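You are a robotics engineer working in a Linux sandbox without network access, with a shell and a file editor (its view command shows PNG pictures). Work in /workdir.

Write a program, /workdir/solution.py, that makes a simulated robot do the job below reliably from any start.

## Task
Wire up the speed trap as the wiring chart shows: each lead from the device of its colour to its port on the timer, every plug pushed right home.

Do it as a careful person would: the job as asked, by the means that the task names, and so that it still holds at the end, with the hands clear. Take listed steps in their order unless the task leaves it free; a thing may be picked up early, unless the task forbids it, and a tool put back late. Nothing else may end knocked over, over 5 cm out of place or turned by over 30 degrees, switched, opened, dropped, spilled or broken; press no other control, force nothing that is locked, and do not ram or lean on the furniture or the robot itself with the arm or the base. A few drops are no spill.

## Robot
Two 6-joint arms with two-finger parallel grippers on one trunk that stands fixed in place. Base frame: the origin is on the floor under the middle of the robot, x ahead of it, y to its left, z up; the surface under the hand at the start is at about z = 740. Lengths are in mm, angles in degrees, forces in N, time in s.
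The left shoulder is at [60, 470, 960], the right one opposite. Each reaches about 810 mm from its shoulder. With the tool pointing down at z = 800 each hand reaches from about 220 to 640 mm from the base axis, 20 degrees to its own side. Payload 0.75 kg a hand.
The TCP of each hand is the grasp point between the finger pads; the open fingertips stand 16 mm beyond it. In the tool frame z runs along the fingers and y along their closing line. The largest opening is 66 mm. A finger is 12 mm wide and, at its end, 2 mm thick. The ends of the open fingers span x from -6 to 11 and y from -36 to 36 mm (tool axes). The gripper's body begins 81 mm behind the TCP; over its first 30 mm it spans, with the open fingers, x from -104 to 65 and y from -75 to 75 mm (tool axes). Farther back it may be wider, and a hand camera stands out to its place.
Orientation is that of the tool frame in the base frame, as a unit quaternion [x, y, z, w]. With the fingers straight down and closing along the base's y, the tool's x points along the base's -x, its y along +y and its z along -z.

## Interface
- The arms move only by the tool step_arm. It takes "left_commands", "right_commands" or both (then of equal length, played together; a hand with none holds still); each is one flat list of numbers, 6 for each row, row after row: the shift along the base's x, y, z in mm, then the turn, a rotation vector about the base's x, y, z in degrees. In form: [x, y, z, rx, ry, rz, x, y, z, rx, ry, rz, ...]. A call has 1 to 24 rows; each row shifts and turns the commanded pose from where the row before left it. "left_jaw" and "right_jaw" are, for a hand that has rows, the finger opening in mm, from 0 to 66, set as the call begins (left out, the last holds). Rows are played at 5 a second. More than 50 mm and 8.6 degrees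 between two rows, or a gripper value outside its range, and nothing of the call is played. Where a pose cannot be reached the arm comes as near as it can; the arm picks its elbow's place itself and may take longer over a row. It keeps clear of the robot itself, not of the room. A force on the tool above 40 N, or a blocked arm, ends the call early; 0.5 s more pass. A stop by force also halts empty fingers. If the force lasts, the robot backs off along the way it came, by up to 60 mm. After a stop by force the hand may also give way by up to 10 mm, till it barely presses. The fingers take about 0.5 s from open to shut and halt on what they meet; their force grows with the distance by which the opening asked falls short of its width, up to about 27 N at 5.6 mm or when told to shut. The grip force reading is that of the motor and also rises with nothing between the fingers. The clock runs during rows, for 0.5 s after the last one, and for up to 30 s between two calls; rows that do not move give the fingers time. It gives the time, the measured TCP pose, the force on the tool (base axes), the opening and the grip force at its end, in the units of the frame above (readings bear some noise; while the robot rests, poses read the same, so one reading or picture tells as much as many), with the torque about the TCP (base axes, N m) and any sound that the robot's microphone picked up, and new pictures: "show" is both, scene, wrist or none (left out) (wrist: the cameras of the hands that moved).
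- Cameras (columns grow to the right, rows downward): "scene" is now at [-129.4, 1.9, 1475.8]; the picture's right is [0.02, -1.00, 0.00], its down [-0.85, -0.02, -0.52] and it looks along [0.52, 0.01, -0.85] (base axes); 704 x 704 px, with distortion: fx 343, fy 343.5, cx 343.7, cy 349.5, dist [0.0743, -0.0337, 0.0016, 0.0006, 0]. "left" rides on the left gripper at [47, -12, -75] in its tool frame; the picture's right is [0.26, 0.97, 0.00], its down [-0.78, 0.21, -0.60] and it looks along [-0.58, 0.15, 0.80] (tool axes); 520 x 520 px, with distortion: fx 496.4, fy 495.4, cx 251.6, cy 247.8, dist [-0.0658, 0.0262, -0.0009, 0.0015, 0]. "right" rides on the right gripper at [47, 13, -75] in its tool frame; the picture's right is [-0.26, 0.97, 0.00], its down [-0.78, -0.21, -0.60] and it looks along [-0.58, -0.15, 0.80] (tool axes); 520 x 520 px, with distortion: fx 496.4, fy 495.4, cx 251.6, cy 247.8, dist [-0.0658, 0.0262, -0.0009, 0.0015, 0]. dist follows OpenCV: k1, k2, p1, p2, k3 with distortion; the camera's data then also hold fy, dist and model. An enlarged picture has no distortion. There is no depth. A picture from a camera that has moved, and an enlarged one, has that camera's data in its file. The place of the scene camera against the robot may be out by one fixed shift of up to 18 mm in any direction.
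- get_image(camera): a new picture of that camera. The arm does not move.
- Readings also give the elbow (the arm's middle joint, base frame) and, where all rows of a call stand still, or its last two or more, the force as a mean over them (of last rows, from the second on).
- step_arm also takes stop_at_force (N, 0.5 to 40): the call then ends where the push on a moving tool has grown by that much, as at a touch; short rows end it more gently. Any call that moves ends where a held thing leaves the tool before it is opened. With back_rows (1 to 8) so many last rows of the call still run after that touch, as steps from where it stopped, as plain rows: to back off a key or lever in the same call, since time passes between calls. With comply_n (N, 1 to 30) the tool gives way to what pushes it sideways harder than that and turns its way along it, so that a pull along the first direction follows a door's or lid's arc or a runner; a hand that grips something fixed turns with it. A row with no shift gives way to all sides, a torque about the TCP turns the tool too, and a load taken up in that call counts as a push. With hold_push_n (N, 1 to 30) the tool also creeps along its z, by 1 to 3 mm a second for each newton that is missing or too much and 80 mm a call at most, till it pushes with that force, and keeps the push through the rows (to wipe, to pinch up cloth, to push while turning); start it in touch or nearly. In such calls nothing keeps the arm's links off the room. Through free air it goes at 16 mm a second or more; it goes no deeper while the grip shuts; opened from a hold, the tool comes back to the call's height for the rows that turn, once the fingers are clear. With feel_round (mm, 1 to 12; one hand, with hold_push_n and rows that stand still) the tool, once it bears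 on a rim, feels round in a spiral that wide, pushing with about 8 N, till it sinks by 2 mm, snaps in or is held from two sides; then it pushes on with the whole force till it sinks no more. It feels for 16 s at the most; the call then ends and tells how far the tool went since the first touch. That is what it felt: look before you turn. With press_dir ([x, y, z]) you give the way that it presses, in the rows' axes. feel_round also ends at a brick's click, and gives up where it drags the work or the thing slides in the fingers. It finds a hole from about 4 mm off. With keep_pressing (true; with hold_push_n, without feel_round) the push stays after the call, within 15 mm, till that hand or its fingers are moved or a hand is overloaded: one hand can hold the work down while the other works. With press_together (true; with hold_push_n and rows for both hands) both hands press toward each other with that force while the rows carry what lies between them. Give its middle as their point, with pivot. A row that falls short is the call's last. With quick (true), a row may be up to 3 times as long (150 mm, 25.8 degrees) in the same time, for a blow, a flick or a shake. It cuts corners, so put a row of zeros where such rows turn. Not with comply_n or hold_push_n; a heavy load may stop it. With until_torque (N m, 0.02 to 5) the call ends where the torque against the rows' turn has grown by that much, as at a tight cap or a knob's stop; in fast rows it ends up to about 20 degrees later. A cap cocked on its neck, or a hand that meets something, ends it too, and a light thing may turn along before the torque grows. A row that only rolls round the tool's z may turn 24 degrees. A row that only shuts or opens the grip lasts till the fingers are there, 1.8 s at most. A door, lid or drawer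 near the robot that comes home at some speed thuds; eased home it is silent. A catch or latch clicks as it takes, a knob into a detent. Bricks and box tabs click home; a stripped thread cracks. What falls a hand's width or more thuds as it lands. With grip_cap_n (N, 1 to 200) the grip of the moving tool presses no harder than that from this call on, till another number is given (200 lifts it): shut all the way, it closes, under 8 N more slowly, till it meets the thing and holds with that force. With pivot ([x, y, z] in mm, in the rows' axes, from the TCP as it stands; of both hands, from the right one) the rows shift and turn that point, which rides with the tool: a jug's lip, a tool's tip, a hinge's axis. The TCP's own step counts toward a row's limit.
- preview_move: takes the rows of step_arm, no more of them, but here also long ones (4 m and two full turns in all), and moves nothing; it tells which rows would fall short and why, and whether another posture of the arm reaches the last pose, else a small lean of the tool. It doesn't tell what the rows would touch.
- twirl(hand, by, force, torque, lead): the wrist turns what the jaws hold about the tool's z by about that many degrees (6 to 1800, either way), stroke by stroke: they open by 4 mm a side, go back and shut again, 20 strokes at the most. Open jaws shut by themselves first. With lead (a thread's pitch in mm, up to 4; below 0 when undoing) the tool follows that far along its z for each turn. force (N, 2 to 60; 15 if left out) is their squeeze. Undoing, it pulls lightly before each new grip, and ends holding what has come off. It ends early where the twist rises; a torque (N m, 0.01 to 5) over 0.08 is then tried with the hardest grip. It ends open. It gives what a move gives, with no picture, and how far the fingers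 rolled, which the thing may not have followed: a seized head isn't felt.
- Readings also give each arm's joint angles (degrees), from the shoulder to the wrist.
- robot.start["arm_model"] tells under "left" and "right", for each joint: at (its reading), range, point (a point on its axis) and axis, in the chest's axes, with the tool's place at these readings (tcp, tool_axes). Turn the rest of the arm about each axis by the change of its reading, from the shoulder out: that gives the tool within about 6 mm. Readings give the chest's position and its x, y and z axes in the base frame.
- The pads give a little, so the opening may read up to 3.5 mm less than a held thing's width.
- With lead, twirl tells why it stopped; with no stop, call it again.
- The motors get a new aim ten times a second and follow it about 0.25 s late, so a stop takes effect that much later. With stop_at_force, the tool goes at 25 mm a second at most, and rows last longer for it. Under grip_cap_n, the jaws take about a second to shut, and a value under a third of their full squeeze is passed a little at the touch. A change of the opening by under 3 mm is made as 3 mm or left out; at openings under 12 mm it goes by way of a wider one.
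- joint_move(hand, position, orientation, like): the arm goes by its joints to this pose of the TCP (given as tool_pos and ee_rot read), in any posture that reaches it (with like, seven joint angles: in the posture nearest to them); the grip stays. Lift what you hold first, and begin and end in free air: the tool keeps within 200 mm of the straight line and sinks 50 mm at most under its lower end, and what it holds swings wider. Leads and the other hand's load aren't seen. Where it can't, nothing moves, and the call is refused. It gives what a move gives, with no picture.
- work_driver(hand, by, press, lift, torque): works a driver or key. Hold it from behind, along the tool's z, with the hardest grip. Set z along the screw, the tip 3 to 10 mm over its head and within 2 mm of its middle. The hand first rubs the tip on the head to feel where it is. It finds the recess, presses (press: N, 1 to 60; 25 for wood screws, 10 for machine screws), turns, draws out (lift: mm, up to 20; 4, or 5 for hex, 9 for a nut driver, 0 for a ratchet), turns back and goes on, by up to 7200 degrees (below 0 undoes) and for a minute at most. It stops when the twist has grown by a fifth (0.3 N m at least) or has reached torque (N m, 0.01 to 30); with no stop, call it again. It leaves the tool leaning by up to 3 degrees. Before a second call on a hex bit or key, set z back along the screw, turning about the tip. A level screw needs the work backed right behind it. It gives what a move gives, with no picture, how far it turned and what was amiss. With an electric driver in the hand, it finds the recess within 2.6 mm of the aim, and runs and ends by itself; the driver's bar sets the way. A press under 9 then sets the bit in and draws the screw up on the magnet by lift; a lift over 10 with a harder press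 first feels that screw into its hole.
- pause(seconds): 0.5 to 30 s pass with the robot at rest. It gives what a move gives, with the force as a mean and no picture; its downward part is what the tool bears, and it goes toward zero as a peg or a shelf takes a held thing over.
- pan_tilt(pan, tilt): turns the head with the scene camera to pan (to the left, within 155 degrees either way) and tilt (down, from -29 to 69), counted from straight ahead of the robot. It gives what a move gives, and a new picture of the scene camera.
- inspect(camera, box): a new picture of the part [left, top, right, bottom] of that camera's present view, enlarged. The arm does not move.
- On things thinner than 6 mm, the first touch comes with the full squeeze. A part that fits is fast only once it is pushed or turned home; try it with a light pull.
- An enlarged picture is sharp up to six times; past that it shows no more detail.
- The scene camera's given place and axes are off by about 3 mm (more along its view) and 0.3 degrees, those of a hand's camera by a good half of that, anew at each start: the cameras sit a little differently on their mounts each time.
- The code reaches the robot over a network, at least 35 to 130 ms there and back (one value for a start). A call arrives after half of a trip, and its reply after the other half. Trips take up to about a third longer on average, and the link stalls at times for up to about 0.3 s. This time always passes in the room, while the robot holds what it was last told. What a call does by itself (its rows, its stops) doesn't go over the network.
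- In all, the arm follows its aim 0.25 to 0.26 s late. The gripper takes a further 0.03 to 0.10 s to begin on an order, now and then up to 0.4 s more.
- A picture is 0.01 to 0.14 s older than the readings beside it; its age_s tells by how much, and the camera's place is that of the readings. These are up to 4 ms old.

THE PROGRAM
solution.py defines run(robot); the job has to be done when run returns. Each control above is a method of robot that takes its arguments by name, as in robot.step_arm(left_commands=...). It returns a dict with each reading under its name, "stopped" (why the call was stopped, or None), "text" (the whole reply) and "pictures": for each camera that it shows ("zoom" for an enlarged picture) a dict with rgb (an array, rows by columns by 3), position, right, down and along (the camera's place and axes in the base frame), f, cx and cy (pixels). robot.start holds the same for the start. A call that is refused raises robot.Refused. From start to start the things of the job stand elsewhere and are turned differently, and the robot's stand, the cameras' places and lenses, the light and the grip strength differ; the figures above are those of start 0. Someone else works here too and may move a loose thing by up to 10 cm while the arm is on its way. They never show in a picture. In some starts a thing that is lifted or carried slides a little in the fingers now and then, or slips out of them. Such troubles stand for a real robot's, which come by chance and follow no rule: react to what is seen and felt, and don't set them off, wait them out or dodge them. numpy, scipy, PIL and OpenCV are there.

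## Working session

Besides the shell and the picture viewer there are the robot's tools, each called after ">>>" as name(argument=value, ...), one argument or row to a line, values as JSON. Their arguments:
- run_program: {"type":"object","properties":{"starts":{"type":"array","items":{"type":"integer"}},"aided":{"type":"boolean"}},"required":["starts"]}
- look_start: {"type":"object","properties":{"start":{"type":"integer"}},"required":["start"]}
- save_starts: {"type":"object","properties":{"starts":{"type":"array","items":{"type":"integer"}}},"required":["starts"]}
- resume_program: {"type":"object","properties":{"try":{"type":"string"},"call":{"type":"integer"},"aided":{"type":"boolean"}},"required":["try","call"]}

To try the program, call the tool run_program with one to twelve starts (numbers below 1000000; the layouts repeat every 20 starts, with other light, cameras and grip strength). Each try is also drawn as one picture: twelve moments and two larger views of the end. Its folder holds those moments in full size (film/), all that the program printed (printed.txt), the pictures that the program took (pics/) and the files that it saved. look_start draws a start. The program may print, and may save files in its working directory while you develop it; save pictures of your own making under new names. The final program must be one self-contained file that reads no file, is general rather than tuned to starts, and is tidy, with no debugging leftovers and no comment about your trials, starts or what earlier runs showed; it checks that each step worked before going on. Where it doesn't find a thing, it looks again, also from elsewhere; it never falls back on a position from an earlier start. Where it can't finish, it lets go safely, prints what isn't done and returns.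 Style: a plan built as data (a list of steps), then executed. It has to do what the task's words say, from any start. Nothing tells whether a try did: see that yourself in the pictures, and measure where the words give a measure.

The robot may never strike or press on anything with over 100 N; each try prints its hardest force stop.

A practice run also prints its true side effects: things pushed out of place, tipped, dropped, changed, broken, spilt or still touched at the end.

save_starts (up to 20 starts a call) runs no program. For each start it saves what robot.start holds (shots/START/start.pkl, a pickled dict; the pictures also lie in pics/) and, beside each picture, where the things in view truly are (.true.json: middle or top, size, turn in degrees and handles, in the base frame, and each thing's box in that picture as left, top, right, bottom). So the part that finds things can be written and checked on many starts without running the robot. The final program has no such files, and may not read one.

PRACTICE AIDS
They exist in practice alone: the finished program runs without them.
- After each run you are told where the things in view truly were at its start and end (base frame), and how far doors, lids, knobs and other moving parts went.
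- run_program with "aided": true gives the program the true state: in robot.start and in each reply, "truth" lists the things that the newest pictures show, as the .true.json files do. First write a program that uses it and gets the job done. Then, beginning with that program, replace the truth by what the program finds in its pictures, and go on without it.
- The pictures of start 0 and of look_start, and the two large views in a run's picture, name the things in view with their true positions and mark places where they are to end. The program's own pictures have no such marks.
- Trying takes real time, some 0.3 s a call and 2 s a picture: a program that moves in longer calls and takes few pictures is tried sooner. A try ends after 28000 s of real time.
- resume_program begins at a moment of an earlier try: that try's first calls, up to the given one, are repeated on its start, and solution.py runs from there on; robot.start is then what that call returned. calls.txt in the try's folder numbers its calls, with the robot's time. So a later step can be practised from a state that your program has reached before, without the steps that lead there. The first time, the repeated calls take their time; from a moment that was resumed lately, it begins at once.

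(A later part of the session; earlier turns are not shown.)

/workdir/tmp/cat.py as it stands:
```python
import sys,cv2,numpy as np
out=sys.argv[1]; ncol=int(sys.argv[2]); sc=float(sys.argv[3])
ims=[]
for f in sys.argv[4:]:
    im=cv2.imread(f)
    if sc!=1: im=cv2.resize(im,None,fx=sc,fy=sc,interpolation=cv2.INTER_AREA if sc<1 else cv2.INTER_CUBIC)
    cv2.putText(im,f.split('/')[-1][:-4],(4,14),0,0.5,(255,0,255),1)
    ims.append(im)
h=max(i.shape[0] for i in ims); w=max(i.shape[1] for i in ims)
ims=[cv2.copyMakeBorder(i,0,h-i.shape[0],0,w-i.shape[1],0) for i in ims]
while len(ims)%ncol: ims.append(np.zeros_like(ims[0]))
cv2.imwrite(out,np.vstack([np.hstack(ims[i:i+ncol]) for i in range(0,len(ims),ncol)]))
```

```bash
cd /workdir && ls src dev tmp && cat build.sh && wc -l src/*.py && cat src/a_head.py src/b_view.py
```

```text
dev:
__pycache__
base.py
core.py
off.py

src:
a_head.py
b_view.py
c_panel.py
d_locate.py
e_plug.py
f_arm.py

tmp:
a.png
cat.py
close.pkl
g.py
id.py
l.py
last.sh
m0.png
m12.png
m18.png
m6.png
mont.py
panels.pkl
reach.py
rect.py
t1.py
t2.py
t3.py
t4.py
t5.py
t6.py
t7.py
t8.py
t9.py
trk.py
#!/bin/bash
cat /workdir/src/*.py > /workdir/dev/core.py
  100 src/a_head.py
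   96 src/b_view.py
  168 src/c_panel.py
   79 src/d_locate.py
  128 src/e_plug.py
  177 src/f_arm.py
  748 total
"""Wires up the speed trap: each lead from the device of its colour to its port on the timer.

The head camera finds the ports and the plugs. One hand takes a plug; its own camera and that of
the other hand, which watches from the side, guide the pin into the port and show when it is home.
Lengths are in mm, angles in degrees, forces in N.
"""
import math
from dataclasses import dataclass, field

import cv2
import numpy as np
from scipy import ndimage
from scipy.optimize import least_squares
from scipy.spatial.transform import Rotation

# The wiring chart: colour of the lead, its device, its port on the timer, kind of plug.
CHART = [
    ("white", "POWER", "timer DC IN", "barrel"),
    ("green", "START", "timer START", "jack"),
    ("yellow", "RESET", "timer RESET", "jack"),
    ("blue", "DISPLAY", "timer OUT", "flat"),
    ("red", "FINISH", "timer FINISH", "jack"),
]
KIND = {colour: kind for colour, _, _, kind in CHART}
HUES = {"yellow": 49, "green": 138, "blue": 217, "red": 358}

# Sizes of the kit. The timer's ports run from left to right in the order of the chart's rows.
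TABLE_Z = 740.0
PORT_HEIGHT = 34.0
TIMER_PITCH = 42.0
HOLE = {"jack": (2.3, 2.3), "barrel": (3.3, 3.3), "flat": (6.55, 2.8)}
RING_WIDTH = 0.75

UP = np.array([0.0, 0.0, 1.0])


class Setback(Exception):
    """A step did not work out."""


# ---------------------------------------------------------------- geometry

def turn(vector):
    return Rotation.from_rotvec(np.radians(vector)).as_matrix()


def turn_of(matrix):
    return np.degrees(Rotation.from_matrix(matrix).as_rotvec())


def unit(vector):
    vector = np.asarray(vector, float)
    return vector / np.linalg.norm(vector, axis=-1, keepdims=True)


def squared_up(matrix):
    u, _, vt = np.linalg.svd(np.asarray(matrix, float))
    return u @ vt


def heading(vector):
    return math.degrees(math.atan2(vector[1], vector[0]))


def wrapped(angle):
    return (angle + 180.0) % 360.0 - 180.0


@dataclass
class Pose:
    p: np.ndarray
    R: np.ndarray

    def __matmul__(self, other):
        return Pose(self.p + self.R @ other.p, self.R @ other.R)

    def inverse(self):
        return Pose(-self.R.T @ self.p, self.R.T)

    def place(self, points):
        return np.asarray(points, float) @ self.R.T + self.p

    def local(self, points):
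        return (np.asarray(points, float) - self.p) @ self.R

    def shifted(self, shift):
        return Pose(self.p + shift, self.R)

    def nudged(self, change):
        """Shifted by change[:3] and turned about its own origin by change[3:], in the outer axes."""
        return Pose(self.p + change[:3], turn(change[3:]) @ self.R)

    def change_to(self, other):
        return np.r_[other.p - self.p, turn_of(other.R @ self.R.T)]


def level_pose(point, yaw):
    return Pose(np.array(point, float), turn([0, 0, yaw]))


# ---------------------------------------------------------------- pictures

class View:
    """A picture with its lens and the pose of its camera."""

    def __init__(self, picture):
        self.rgb = picture["rgb"].astype(np.float32)
        axes = np.array([picture["right"], picture["down"], picture["along"]], float).T
        self.pose = Pose(np.array(picture["position"], float), squared_up(axes))
        self.focal = np.array([picture["f"], picture.get("fy", picture["f"])], float)
        self.centre = np.array([picture["cx"], picture["cy"]], float)
        self.dist = np.array(picture.get("dist", np.zeros(5)), float)
        self.size = np.array(self.rgb.shape[1::-1])

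    def pixels(self, points, pose=None):
        local = (pose or self.pose).local(points)
        depth = np.maximum(local[..., 2], 1.0)
        x, y = np.clip(local[..., 0] / depth, -1.5, 1.5), np.clip(local[..., 1] / depth, -1.5, 1.5)
        k1, k2, p1, p2, k3 = self.dist
        r2 = x * x + y * y
        gain = 1 + r2 * (k1 + r2 * (k2 + r2 * k3))
        bent = np.stack([x * gain + 2 * p1 * x * y + p2 * (r2 + 2 * x * x),
                         y * gain + 2 * p2 * x * y + p1 * (r2 + 2 * y * y)], -1)
        return bent * self.focal + self.centre

    def rays(self, pixels):
        lens = np.array([[self.focal[0], 0, self.centre[0]], [0, self.focal[1], self.centre[1]], [0, 0, 1]])
        flat = cv2.undistortPoints(np.asarray(pixels, float).reshape(-1, 1, 2), lens, self.dist).reshape(-1, 2)
        return (np.c_[flat, np.ones(len(flat))] @ self.pose.R.T).reshape(np.shape(pixels)[:-1] + (3,))

    def at_height(self, pixels, z):
        rays = self.rays(pixels)
        return self.pose.p + rays * ((z - self.pose.p[2]) / rays[..., 2:])

    def shows(self, pixels, margin=2):
        return np.all((pixels >= margin) & (pixels <= self.size - 1 - margin), axis=-1)

    def pixels_per_mm(self, point):
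        return self.focal[0] / max(self.pose.local(point)[2], 1.0)

    def colours(self, points):
        """The colours seen at a grid of points, and where the grid lies in the picture."""
        pixels = self.pixels(points)
        return sampled(self.rgb, pixels), self.shows(pixels)


def sampled(image, pixels):
    pixels = pixels.astype(np.float32)
    return cv2.remap(image, pixels[..., 0], pixels[..., 1], cv2.INTER_LINEAR, borderMode=cv2.BORDER_REPLICATE)


def blurred(image, sigma):
    return cv2.GaussianBlur(image, (0, 0), sigma)


def grid(origin, across, down, width, height):
    return origin + np.arange(width)[None, :, None] * across + np.arange(height)[:, None, None] * down


def mosaic(views, points):
    """The grid of points as seen by whichever view shows each best."""
    image = np.zeros(points.shape, np.float32)
    best = np.zeros(points.shape[:2])
    for view in views:
        pixels = view.pixels(points)
        inset = np.minimum(pixels, view.size - 1 - pixels).min(-1)
        better = inset > best
        image[better] = sampled(view.rgb, pixels)[better]
        best[better] = inset[better]
    return image, best > 1


def colour_mask(rgb, colour):
    hue, saturation, value = cv2.split(cv2.cvtColor(np.asarray(rgb, np.float32) / 255, cv2.COLOR_RGB2HSV))
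    if colour == "white":
        return (saturation < 0.33) & (value > 0.38)
    least = 0.52 if colour == "blue" else 0.38
    return (np.abs(wrapped(hue - HUES[colour])) < 26) & (saturation > least) & (value > 0.12)


def peak(score):
    """The place (column, row) of the highest score, to a fraction of a pixel, and that score."""
    row, column = np.unravel_index(np.argmax(score), score.shape)
    padded = np.pad(score, 1, mode="reflect")[row:row + 3, column:column + 3]

    def fraction(a, b, c):
        return 0.5 * (c - a) / max(2 * b - a - c, 1e-9)

    return np.array([column + fraction(*padded[1]), row + fraction(*padded[:, 1])]), float(score[row, column])


def peaks(score, least, spacing):
    tops = (score == ndimage.maximum_filter(score, spacing)) & (score > least)
    return sorted(((float(score[r, c]), c, r) for r, c in zip(*np.nonzero(tops))), reverse=True)
```

```bash
cd /workdir && cat src/c_panel.py src/d_locate.py
```

```text
# ---------------------------------------------------------------- the ports

def hole_distance(kind, u, v):
    """How far points lie outside the rim of a port's hole."""
    half_width, half_height = HOLE[kind]
    if kind == "flat":
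        return np.maximum(np.abs(u) - half_width, np.abs(v) - half_height)
    return np.hypot(u, v) - half_width


def port_scores(image, kind, scale, quiet):
    """How well each place of a flattened picture shows a dark hole of this kind in a plain face."""
    grey = np.log(blurred(image.mean(-1), 0.22 * scale) + 20)
    down, across = np.gradient(grey * scale)
    strength = np.hypot(across, down) + 0.12
    reach = math.ceil((HOLE[kind][0] + 5) * scale)
    v, u = np.mgrid[-reach:reach + 1, -reach:reach + 1] / scale
    outside = hole_distance(kind, u, v)
    outward_v, outward_u = np.gradient(outside * scale)
    rim = np.exp(-0.5 * (outside / 0.2) ** 2)
    plain = ((outside > 1.8) & (outside < 4.5)) | (outside < -1.1)
    score = cv2.filter2D(across / strength, -1, rim * outward_u / rim.sum())
    score += cv2.filter2D(down / strength, -1, rim * outward_v / rim.sum())
    return score - quiet * cv2.filter2D(1 - 0.12 / strength, -1, plain / plain.sum())


def face_patch(view, frame, half_width, half_height, scale):
    """The part of the devices' front plane round the frame's origin, flattened."""
    nu, nv = round(half_width * scale), round(half_height * scale)
    across, down = -frame.R[:, 1] / scale, -frame.R[:, 2] / scale
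    points = grid(frame.p - nu * across - nv * down, across, down, 2 * nu + 1, 2 * nv + 1)
    return (*view.colours(points), points)


def locate_port(view, frame, kind, reach, quiet=0.4):
    """Where the view shows a port within reach of the frame's origin, and how well."""
    scale, rim = 8, HOLE[kind][0] + 5
    image, shown, points = face_patch(view, frame, reach + rim, reach + rim, scale)
    cut = round(rim * scale)
    inner = slice(cut, -cut)
    score = np.where(shown, port_scores(image, kind, scale, quiet), -1)[inner, inner]
    (column, row), quality = peak(score)
    return points[cut, cut] - (column * frame.R[:, 1] + row * frame.R[:, 2]) / scale, quality


@dataclass
class Port:
    name: str
    colour: str
    frame: Pose
    label: np.ndarray = field(default=None, repr=False)

    @property
    def kind(self):
        return KIND[self.colour]


LABEL_RISE, LABEL_HALF, LABEL_SCALE = 21.0, (18.0, 10.0), 3


class Panel:
    """The fronts of the devices. Its x runs into the ports, its y to the left along the row."""

    def __init__(self, ports):
        self.ports = {port.name: port for port in ports}
        middle = self.ports[CHART[len(CHART) // 2][2]].frame
        self.frame = middle.shifted(-PORT_HEIGHT * UP)
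        self.table = self.frame.p[2]
        self.inward, self.left = middle.R[:, 0], middle.R[:, 1]
        self.yaw = heading(self.inward)
        self.span = [f(self.frame.local(port.frame.p)[1] for port in ports) for f in (min, max)]


def rough_row(view):
    """The two ends of the row of devices, from the coloured boxes in a wide picture."""
    points = grid(np.array([760.0, 700.0, TABLE_Z + 50]), np.array([0, -2.0, 0]), np.array([-2.0, 0, 0]), 700, 230)
    image, shown = view.colours(points)
    boxes = []
    for colour in ("yellow", "blue"):
        mask = (colour_mask(image, colour) & shown).astype(np.uint8)
        for operation, size in ((cv2.MORPH_CLOSE, 7), (cv2.MORPH_OPEN, 15), (cv2.MORPH_CLOSE, 31)):
            mask = cv2.morphologyEx(mask, operation, np.ones((size, size)))
        labels, count = ndimage.label(mask)
        if count == 0:
            raise Setback(f"the {colour} device is not in sight")
        spots = points[labels == 1 + np.argmax(np.bincount(labels.ravel())[1:])]
        boxes.append([np.percentile(spots[:, 0], 5) + 25, spots[:, 1].mean(), TABLE_Z + PORT_HEIGHT])
    left, right = sorted(np.array(boxes), key=lambda point: -point[1])
    along = unit(left - right)
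    return left + 110 * along, right - 70 * along


def port_candidates(view, frame):
    """Dark holes on the plane through the frame: (quality, kind, pixel, colour round it)."""
    scale = 4
    image, shown, points = face_patch(view, frame, 200, 70, scale)
    shown = ndimage.binary_erosion(shown, iterations=5 * scale)
    scores = np.array([port_scores(image, kind, scale, 1.0) for kind in HOLE])
    found = []
    for quality, column, row in peaks(np.where(shown, scores.max(0), 0), 0.15, 12 * scale)[:12]:
        kind = list(HOLE)[np.argmax(scores[:, row, column])]
        spot, _ = locate_port(view, Pose(points[row, column], frame.R), kind, 1.0)
        below, _, _ = face_patch(view, Pose(spot - 9 * UP, frame.R), 8, 3, 1)
        found.append((quality, kind, view.pixels(spot), np.median(below, axis=(0, 1))))
    return found


def face_colour(rgb):
    return next((colour for colour in HUES if colour_mask([[rgb]], colour).all()), "plain")


def find_panel(views, left, right):
    """The ten ports from enlarged pictures of the row between two rough ends."""
    axes = turn([0, 0, heading(left - right) - 90])
    height = TABLE_Z + PORT_HEIGHT
    found = []
    for view in views:
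        middle = view.at_height(view.size / 2, height)
        origin = right + axes[:, 1] * ((middle - right) @ axes[:, 1])
        for quality, kind, pixel, rgb in port_candidates(view, Pose(origin, axes)):
            found.append(dict(quality=quality, kind=kind, spot=view.at_height(pixel, height), rgb=rgb,
                              face=face_colour(rgb)))
    holes = []
    for hole in sorted(found, key=lambda hole: -hole["quality"]):
        if all(np.linalg.norm(hole["spot"] - other["spot"]) > 8 for other in holes):
            holes.append(hole)

    def in_line(a, b):
        normal = np.cross(unit(a["spot"] - b["spot"]), UP)
        return [hole for hole in holes if abs((hole["spot"] - a["spot"]) @ normal) < 2]

    lines = [in_line(a, b) for i, a in enumerate(holes) for b in holes[:i]]
    row = max(lines, key=lambda line: sum(hole["quality"] for hole in line), default=[])
    row.sort(key=lambda hole: -hole["spot"] @ axes[:, 1])
    plain = [hole for hole in row if hole["face"] == "plain"]
    timer = None
    for first in range(len(plain) - len(CHART) + 1):
        run = plain[first:first + len(CHART)]
        gaps = np.linalg.norm(np.diff([hole["spot"] for hole in run], axis=0), axis=1)
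        if [hole["kind"] for hole in run] == [kind for *_, kind in CHART] and np.all(np.abs(gaps - TIMER_PITCH) < 3):
            timer = run
    if timer is None:
        raise Setback("the timer's ports are not in sight")

    chosen = []
    for (colour, device, timer_port, kind), hole in zip(CHART, timer):
        own = [other for other in row if other["kind"] == kind and not any(other is taken for taken in timer)
               and other["face"] == (colour if colour in HUES else "plain")]
        if not own:
            raise Setback(f"the port of {device} is not in sight")
        chosen += [(timer_port, colour, hole), (device, colour, max(own, key=lambda other: other["quality"]))]

    eye = views[0].pose.p
    gain = TIMER_PITCH * (len(timer) - 1) / np.linalg.norm(timer[0]["spot"] - timer[-1]["spot"])
    spots = eye + gain * (np.array([hole["spot"] for *_, hole in chosen]) - eye)
    middle = spots.mean(0)
    along = np.linalg.svd(spots - middle)[2][0]
    along *= np.sign(along @ axes[:, 1])
    axes = turn([0, 0, heading(along) - 90])
    ports = []
    for (name, colour, _), spot in zip(chosen, spots):
        frame = Pose(middle + along * ((spot - middle) @ along), axes)
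        points = face_patch(views[0], frame.shifted(LABEL_RISE * UP), *LABEL_HALF, LABEL_SCALE)[2]
        best = min(views, key=lambda view: np.abs(view.pixels(frame.p) - view.size / 2).max())
        ports.append(Port(name, colour, frame, best.colours(points)[0].mean(-1)))
    return Panel(ports)


# ---------------------------------------------------------------- where a hand camera truly is

def fine_detail(grey, scale):
    grey = blurred(grey, 0.3 * scale)
    return grey - blurred(grey, 3.0 * scale)


def locate_label(view, port, reach):
    """Where the view shows the lettering above a port, and how well it matches."""
    scale = LABEL_SCALE
    frame = port.frame.shifted(LABEL_RISE * UP)
    image, shown, points = face_patch(view, frame, LABEL_HALF[0] + reach, LABEL_HALF[1] + reach, scale)
    pattern = fine_detail(port.label, scale)
    score = cv2.matchTemplate(fine_detail(image.mean(-1), scale), pattern, cv2.TM_CCOEFF_NORMED)
    dv, du = pattern.shape[0] // 2, pattern.shape[1] // 2
    whole = ndimage.minimum_filter(shown, pattern.shape)[dv:-dv, du:-du]
    (column, row), quality = peak(np.where(whole, score, -1))
    return points[dv, du] - (column * frame.R[:, 1] + row * frame.R[:, 2]) / scale, quality


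@dataclass
class Sighting:
    """A known point of the devices, the pixel at which a view shows it, and that pixel's error."""
    point: np.ndarray
    pixel: np.ndarray
    spread: float


def landmarks(view, panel, covariance):
    """Labels and ports, each looked for as far round its place as the camera's pose is in doubt."""
    sightings = []
    for port in panel.ports.values():
        sight = port.frame.p - view.pose.p
        facing, scale = unit(sight) @ panel.inward, view.pixels_per_mm(port.frame.p)
        if facing < 0.17 or view.pose.local(port.frame.p)[2] < 40:
            continue
        sway = np.cross(unit(sight), np.r_[np.eye(3), np.radians(np.cross(np.eye(3), sight))])
        reach = min(2.0 + 2.5 * math.sqrt(np.trace(sway.T @ covariance @ sway)) / facing, 48.0)
        if not view.shows(view.pixels(port.frame.p), -(reach + 20) * scale):
            continue
        spread = 0.25 + 0.12 * scale
        spot, quality = locate_label(view, port, reach)
        if quality > 0.62:
            sightings.append(Sighting(port.frame.p + LABEL_RISE * UP, view.pixels(spot), spread))
        if reach < 10:
            spot, quality = locate_port(view, port.frame, port.kind, reach)
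            if quality > 0.3:
                sightings.append(Sighting(port.frame.p, view.pixels(spot), spread))
    return sightings


def fit_camera(view, sightings, guess, covariance):
    """The change of the guessed pose that explains the sightings, its covariance, and how many it explains."""
    root = np.linalg.cholesky(covariance)

    def misses(x, group):
        camera = guess.nudged(root @ x)
        return np.ravel([(view.pixels(s.point, camera) - s.pixel) / s.spread for s in group])

    def solve(group):
        return least_squares(lambda x: np.r_[misses(x, group), x], np.zeros(6), method="lm")

    group = list(sightings)
    while True:
        result = solve(group)
        if not group or np.abs(result.fun).max() < 3.5:
            return root @ result.x, root @ np.linalg.solve(result.jac.T @ result.jac, root.T), len(group)
        group = min((group[:i] + group[i + 1:] for i in range(len(group))), key=lambda rest: solve(rest).cost)


def locate_camera(view, panel, covariance):
    """Moves the view to where the devices show its camera to be. Returns as fit_camera does."""
    guess, known = view.pose, covariance
    for _ in range(3):
        change, known, count = fit_camera(view, landmarks(view, panel, known), guess, covariance)
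        view.pose = guess.nudged(change)
    return change, known, count
```

```bash
cd /workdir && cat src/e_plug.py src/f_arm.py; cat dev/off.py; cat tmp/last.sh
```

```text
# ---------------------------------------------------------------- the plugs

def rounded_part(*profile):
    angles = np.linspace(0, 2 * np.pi, 32, endpoint=False)
    return np.array([(x, radius * math.cos(a), radius * math.sin(a)) for x, radius in profile for a in angles])


def boxy_part(corner, *profile):
    angles = np.radians([a + quarter for quarter in (0, 90, 180, 270) for a in (1, 30, 60, 89)])
    cos, sin = np.cos(angles), np.sin(angles)
    return np.array([(x, np.sign(c) * (width - corner) + corner * c, np.sign(s) * (height - corner) + corner * s)
                     for x, width, height in profile for c, s in zip(cos, sin)])


# A plug is its relief, its body and its pin. Its x runs along the pin from the body's front.
RELIEF = rounded_part((-38, 2.8), (-28, 4.05))
ROUND_BODY = rounded_part((-28, 5.0), (-27.7, 5.7), (-27, 6.0), (0, 6.0))
SHAPES = {
    "jack": (RELIEF, ROUND_BODY, rounded_part((0, 1.68), (12, 1.68), (13.8, 0.95))),
    "barrel": (RELIEF, ROUND_BODY, rounded_part((0, 2.7), (7.6, 2.7), (9.5, 1.45))),
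    "flat": (RELIEF, boxy_part(1.4, (-28, 7.9, 4.7), (-26.6, 9, 5.8), (-1.4, 9, 5.8), (0, 7.9, 4.7)),
             boxy_part(0.05, (0, 6, 2.3), (6.9, 6, 2.3), (9.05, 5.3, 0.8))),
}
PIN = {kind: parts[2][:, 0].max() for kind, parts in SHAPES.items()}
THICKNESS = {kind: 2 * parts[1][:, 1].max() for kind, parts in SHAPES.items()}
AXIS_HEIGHT = 6.0


class Hull:
    """The outline of a convex part in a view."""

    def __init__(self, view, points):
        pixels = view.pixels(points)
        order = cv2.convexHull(pixels.astype(np.float32), returnPoints=False)[:, 0]
        self.points, self.pixels = points[order], pixels[order]
        sides = np.roll(self.pixels, -1, 0) - self.pixels
        self.lengths = np.linalg.norm(sides, axis=1)
        self.normals = sides[:, ::-1] * [1, -1] / np.maximum(self.lengths, 1e-9)[:, None]

    def clearance(self, pixels):
        return (pixels @ self.normals.T - (self.pixels * self.normals).sum(1)).max(1)

    def samples(self, spacing):
        ends = np.cumsum(self.lengths)
        along = np.arange(spacing / 2, ends[-1], spacing)
        side = np.searchsorted(ends, along)
        share = ((ends[side] - along) / self.lengths[side])[:, None]
        return share * self.points[side] + (1 - share) * np.roll(self.points, -1, 0)[side], self.normals[side]


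class Edges:
    """The edges that a view shows near the outline of a plug, measured across that outline in mm."""

    def __init__(self, view, colour, pose, reach, covers):
        scale = view.pixels_per_mm(pose.p)
        hulls = [Hull(view, pose.place(part)) for part in SHAPES[KIND[colour]]]
        hiding = [Hull(view, cover) for cover in covers]
        found = []
        for part, hull in enumerate(hulls):
            points, normals = hull.samples((1.0, 1.0, 0.5)[part] * scale)
            pixels = view.pixels(points)
            free = view.shows(pixels, reach * scale)
            for other in hulls[:part] + hulls[part + 1:] + hiding:
                free &= other.clearance(pixels) > (1.0 if other in hiding else 0.4) * scale
            found.append((points[free], normals[free], np.full(free.sum(), part)))
        self.points, self.normals, self.parts = (np.concatenate(column) for column in zip(*found))
        pixels = view.pixels(self.points)
        local = pose.local(self.points)
        moved = [view.pixels((pose @ Pose(step[:3], turn(step[3:]))).place(local)) for step in 0.1 * np.eye(6)]
        self.gains = np.stack([((other - pixels) * self.normals).sum(1) for other in moved], 1) / (0.1 * scale)
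        self.blur = max(0.16, 0.45 / scale)
        self.step = self.blur / 2
        self.offsets = self.step * np.arange(-math.ceil(reach / self.step) - 5, math.ceil(reach / self.step) + 6)
        self.strength = np.zeros((len(pixels), len(self.offsets)))
        if len(pixels):
            self.measure(view, colour, pixels, scale)

    def measure(self, view, colour, pixels, scale):
        across = pixels[:, None] + self.normals[:, None] * self.offsets[:, None] * scale
        along = (self.normals[:, ::-1] * [1, -1])[:, None] * 0.25 * scale
        rgb = ndimage.gaussian_filter1d(sum(sampled(view.rgb, across + k * along) for k in (-1, 0, 1)) / 3, 1.2, axis=1)
        rise = np.linalg.norm(np.gradient(rgb, axis=1), axis=-1) / (rgb.mean(-1) + 40)
        crest = rise == ndimage.maximum_filter1d(rise, 3, axis=1)
        self.strength = crest * rise ** 2 / (rise ** 2 + 0.02 ** 2)
        before, after = np.roll(rise, 1, 1), np.roll(rise, -1, 1)
        self.places = self.offsets + crest * self.step * 0.5 * (after - before) / (2 * rise - before - after + 1e-9)
        own = colour_mask(rgb, colour)
        inside, outside = np.roll(own, 4, 1), np.roll(own, -4, 1)
        likely = np.where(inside, np.where(outside & (colour != "white"), 0.5, 1.0), 0.25)
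        self.strength *= np.where((self.parts < 2)[:, None], likely, 1.0)

    def scores(self, changes, spread):
        table = ndimage.gaussian_filter1d(self.strength, spread / self.step, axis=1, mode="constant")
        table = np.minimum(table * 2.5 * spread / self.step, 1.0)
        index = np.rint((changes @ self.gains.T - self.offsets[0]) / self.step).astype(int)
        return table[np.arange(len(table)), np.clip(index, 0, len(self.offsets) - 1)].sum(1)

    def matches(self, change, spread):
        """For each point of the outline, the offset of the edge that goes with it, and its support."""
        if not len(self.points):
            return np.zeros(0), np.zeros(0)
        weights = self.strength * np.exp(-0.5 * ((self.places - (self.gains @ change)[:, None]) / spread) ** 2)
        return (weights * self.places).sum(1) / (weights.sum(1) + 1e-9), weights.max(1)


def fit_plug(views, colour, guess, doubt, covers=()):
    """The plug's pose near a guess, and for each view how well it shows relief, body and pin."""
    doubt = np.asarray(doubt, float)
    draws = np.random.default_rng(0).normal(size=(3000, 6))
    pose, done = guess, np.zeros(6)
    for reach in (min(2.2 * (doubt[:3].max() + 0.25 * doubt[4:].max()) + 1, 9), 2.0, 1.0):
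        sets = [Edges(view, colour, pose, reach, covers) for view in views]
        change = np.zeros(6)
        if reach > 2:
            scores = sum(edges.scores(draws * doubt, 0.6) for edges in sets)
            change = doubt * draws[np.argmax(scores - (draws ** 2).sum(1))]
        for width in (3, 3, 2, 2, 1.4, 1.4, 1, 1)[0 if reach > 1 else 4:]:
            normal, pull = np.diag(doubt ** -2), -done / doubt ** 2
            for edges in sets:
                offsets, support = edges.matches(change, width * edges.blur)
                weighted = edges.gains.T * (support / (support + 0.3) / (3 * edges.blur) ** 2)
                normal, pull = normal + weighted @ edges.gains, pull + weighted @ offsets
            change = np.linalg.solve(normal, pull)
        pose, done = pose @ Pose(change[:3], turn(change[3:])), done + change
    supports = [(edges.matches(change, 1.5 * edges.blur)[1], edges.parts) for edges in sets]
    return pose, np.array([[s[parts == k].sum() / max((parts == k).sum(), 6) for k in range(3)] for s, parts in supports])


# ---------------------------------------------------------------- the arms

class Kinematics:
    """The joint chain of one arm, from the robot's own model of it."""

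    def __init__(self, model, chest):
        self.joints = [i for i, axis in enumerate(model["axis"]) if np.any(axis)]
        self.home = np.array(model["at"])[self.joints]
        self.limits = np.array(model["range"])[self.joints]
        self.points = chest.place(np.array(model["point"])[self.joints])
        self.axes = unit(np.array(model["axis"])[self.joints]) @ chest.R.T
        self.tool = chest @ Pose(np.array(model["tcp"]), squared_up(np.array(model["tool_axes"]).T))

    def forward(self, angles):
        """The tool's pose, and how it shifts and turns per degree of each joint."""
        frame = Pose(np.zeros(3), np.eye(3))
        axes, points = [], []
        for axis, point, twist in zip(self.axes, self.points, turn(self.axes * (angles - self.home)[:, None])):
            axes.append(frame.R @ axis)
            points.append(frame.place(point))
            frame = frame @ Pose(point - twist @ point, twist)
        tool = frame @ self.tool
        return tool, np.vstack([np.radians(np.cross(axes, tool.p - np.array(points))).T, np.transpose(axes)])

    def inverse(self, pose, angles):
        """The joint angles for a pose, and whether they reach it."""
        angles = np.array(angles, float)
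        for _ in range(25):
            tool, jacobian = self.forward(angles)
            error = tool.change_to(pose)
            if np.abs(error).max() < 0.002:
                return angles, bool(np.all((angles > self.limits[:, 0]) & (angles < self.limits[:, 1])))
            step = np.linalg.solve(jacobian.T @ jacobian + 1e-4 * np.eye(6), jacobian.T @ error)
            angles += step * min(1.0, 20 / np.abs(step).max())
        return angles, False


def tool_axes(yaw, tilt, roll=0.0):
    """Fingers down and leaning forward by tilt, rolled about the forward line, turned by yaw."""
    return turn([0, 0, yaw]) @ turn([roll, 0, 0]) @ turn([0, -tilt, 0]) @ np.diag([-1.0, 1.0, -1.0])


class Calibration:
    """What an arm's readings are off by: joint angles, the arm's place, and its camera's seat."""

    PRIOR = np.array([1.2, 0.8, 0.8, 2.8, 2.0, 2.5] + [12.0] * 3 + [1.3] * 3 + [0.2] * 3)
    UNEXPLAINED = np.array([0.5] * 3 + [0.15] * 3)

    def __init__(self, chain, mount):
        self.chain, self.mount = chain, mount
        self.mean, self.covariance = np.zeros(len(self.PRIOR)), np.diag(self.PRIOR ** 2)

    def tool(self, angles):
        return self.chain.forward(angles + self.mean[:6])[0].shifted(self.mean[6:9])

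    def angles(self, tool, near):
        angles, reached = self.chain.inverse(tool.shifted(-self.mean[6:9]), near + self.mean[:6])
        return angles - self.mean[:6], reached

    @property
    def seat(self):
        return self.mount @ Pose(self.mean[9:12], turn(self.mean[12:]))

    def learn(self, view, angles, panel):
        tool, jacobian = self.chain.forward(angles + self.mean[:6])
        camera = tool @ self.seat
        jacobian[:3] += np.radians(np.cross(jacobian[3:].T, camera.p - tool.p)).T
        effects = np.hstack([jacobian, np.eye(6, 3), np.kron(np.eye(2), camera.R)])
        before = effects @ self.covariance @ effects.T + np.diag(self.UNEXPLAINED ** 2)
        change, after, count = locate_camera(view, panel, before)
        if count >= 2:
            gain = np.linalg.solve(before, effects @ self.covariance).T
            self.mean = self.mean + gain @ change
            self.covariance = self.covariance - gain @ (before - after) @ gain.T
        return count


# A sliding joint trails its aim by about so many degrees.
JOINT_DRAG = np.array([0.12, 0.78, 0.28, 0.1, 0.15, 0.1])
STILL = np.zeros(6)


class Arm:
    """One arm: its readings, its commanded pose and its true pose."""

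    def __init__(self, robot, side):
        self.robot, self.side = robot, side
        self.sign = 1 if side == "left" else -1
        start = robot.start
        chest = Pose(np.array(start["chest position"]), squared_up(np.array(start["chest axes"]).T))
        self.chain = Kinematics(start["arm_model"][side], chest)
        self.take(start)
        self.aim = self.read
        self.sag = np.zeros(6)
        self.fit = Calibration(self.chain, self.read.inverse() @ View(start["pictures"][side]).pose)

    def take(self, reply):
        self.read = Pose(np.array(reply[f"{self.side}_tool_pos"], float),
                         Rotation.from_quat(reply[f"{self.side}_ee_rot"]).as_matrix())
        rounded = np.array(reply[f"{self.side}_joint angles"])[self.chain.joints]
        tool, jacobian = self.chain.forward(rounded)
        self.angles = rounded + np.linalg.solve(jacobian.T @ jacobian + np.eye(6), jacobian.T @ tool.change_to(self.read))
        self.force = np.array(reply[f"{self.side}_ft_force"], float)
        self.width = reply[f"{self.side}_gripper_width"]

    @property
    def pose(self):
        return self.fit.tool(self.angles)

    def view(self, picture):
        view = View(picture)
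        self.angles = self.chain.inverse(view.pose @ self.fit.mount.inverse(), self.angles)[0]
        view.pose = self.pose @ self.fit.seat
        return view

    def look(self):
        return self.view(self.robot.get_image(camera=self.side)["pictures"][self.side])

    def rows_to(self, angles, speed):
        aim = self.chain.forward(angles + self.sag)[0]
        change, self.aim = self.aim.change_to(aim), aim
        count = max(1, math.ceil(np.linalg.norm(change[:3]) / speed), math.ceil(np.linalg.norm(change[3:]) / 7))
        return [change / count] * count

    def play(self, rows, jaw=None, **options):
        if jaw is not None:
            options[f"{self.side}_jaw"] = float(jaw)
        for first in range(0, len(rows), 24):
            flat = [float(value) for row in rows[first:first + 24] for value in row]
            reply = self.robot.step_arm(**{f"{self.side}_commands": flat}, **options)
            self.take(reply)
            if "commanded pose is now the measured" in reply["text"]:
                self.aim = self.read
                break
        return reply

    def learn_sag(self, before, led, trust):
        """Each joint that has slid shows how far below its aim it rests."""
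        moved, lag = self.angles - before, led + self.sag - self.angles
        seen = np.where(np.abs(moved) > 0.08, lag - np.sign(moved) * JOINT_DRAG,
                        np.clip(self.sag, lag - JOINT_DRAG - 0.1, lag + JOINT_DRAG + 0.1))
        self.sag += trust * (seen - self.sag)

    def go(self, *poses, speed=40.0, jaw=None, rest=1, **options):
        """Moves through true poses, each joint's aim leading it by its drag, and rests there."""
        rows, goal = [], self.angles
        for pose in poses:
            before, (goal, reached) = goal, self.fit.angles(pose, goal)
            if not reached:
                raise Setback(f"the {self.side} hand cannot reach there")
            led = goal + JOINT_DRAG * np.clip((goal - before) / 0.1, -1, 1)
            rows += self.rows_to(led, speed)
        reply = self.play(rows + [STILL] * rest, jaw, **options)
        if not reply["stopped"]:
            self.learn_sag(before, led, 0.8)
        return reply

    def relax(self):
        self.play(self.rows_to(self.angles, 40.0))

    def glide(self, point, goal, axes=None, trust=0.4):
        """A small step of a point of the tool. Without axes the wrist, which moves in jerks, keeps its aim."""
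        before, tool = self.angles, self.pose
        jacobian = self.chain.forward(before + self.fit.mean[:6])[1]
        jacobian[:3] += np.radians(np.cross(jacobian[3:].T, tool.R @ point)).T
        if axes is None:
            step = np.r_[np.linalg.solve(jacobian[:3, :3], goal - tool.place(point)), np.zeros(3)]
        else:
            step = np.linalg.solve(jacobian, np.r_[goal - tool.place(point), turn_of(axes @ tool.R.T)])
        led = before + step + JOINT_DRAG * np.clip(step / 0.05, -1, 1) * [1, 1, 1, 0, 0, 0]
        if axes is None:
            led[3:] = (self.chain.inverse(self.aim, before)[0] - self.sag)[3:]
        reply = self.play(self.rows_to(led, 40.0))
        self.learn_sag(before, led, trust * np.array([1, 1, 1, 0, 0, 0]))
        return reply


import sys,json,glob,pickle,time; sys.path.insert(0,'/workdir/dev')
import numpy as np, cv2
from core import *
np.set_printoptions(precision=2,suppress=True,linewidth=200)
def pic(f):
    f=f[:-4] if f.endswith('.png') else f
    j=json.load(open(f+'.json')); j['rgb']=cv2.imread(f+'.png')[...,::-1].copy(); return j
def vw(f): return View(pic(f))
def surveys():
    out={}
    for d in glob.glob('/workdir/runs/00[34]_start*'): out[int(d.split('start')[1])]=d
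    return dict(sorted(out.items()))
def panel_of(s):
    d=surveys()[s]
    l,r=rough_row(vw(d+'/pics/001_scene'))
    return find_panel([vw(f) for f in sorted(glob.glob(d+'/pics/*zoom.png'))[1:]],l,r)
def save(ims,ncol=3,sc=1,f='/workdir/tmp/a.png'):
    ims=[np.clip(i,0,255).astype(np.uint8) for i in ims]
    if sc!=1: ims=[cv2.resize(i,None,fx=sc,fy=sc,interpolation=cv2.INTER_AREA if sc<1 else cv2.INTER_CUBIC) for i in ims]
    h=max(i.shape[0] for i in ims); w=max(i.shape[1] for i in ims)
    ims=[cv2.copyMakeBorder(i,0,h-i.shape[0],0,w-i.shape[1],0) for i in ims]
    while len(ims)%ncol: ims.append(np.zeros_like(ims[0]))
    cv2.imwrite(f,np.vstack([np.hstack(ims[i:i+ncol]) for i in range(0,len(ims),ncol)])[...,::-1])
def overlay(v,pose,colour,covers=(),sc=1):
    im=np.clip(v.rgb,0,255).astype(np.uint8).copy()
    if sc!=1: im=cv2.resize(im,None,fx=sc,fy=sc,interpolation=cv2.INTER_CUBIC)
    e=Edges(v,colour,pose,1.0,covers)
    for c in covers: cv2.polylines(im,[((Hull(v,c).pixels+.5)*sc-.5).astype(np.int32)],True,(0,255,255),1)
    for p in v.pixels(e.points): cv2.circle(im,tuple(np.rint(((p+.5)*sc-.5)*16).astype(int)),10,(255,0,255),-1,cv2.LINE_AA,4)
    return im
#!/bin/bash
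# last.sh ncol scale [n]  -> montage of the last n pics of the newest run
d=$(ls -dt /workdir/runs/*/ | head -1)
python3 /workdir/tmp/cat.py /workdir/tmp/a.png $1 $2 $(ls $d/pics/*.png | grep -v '/000_' | tail -${3:-100})
```

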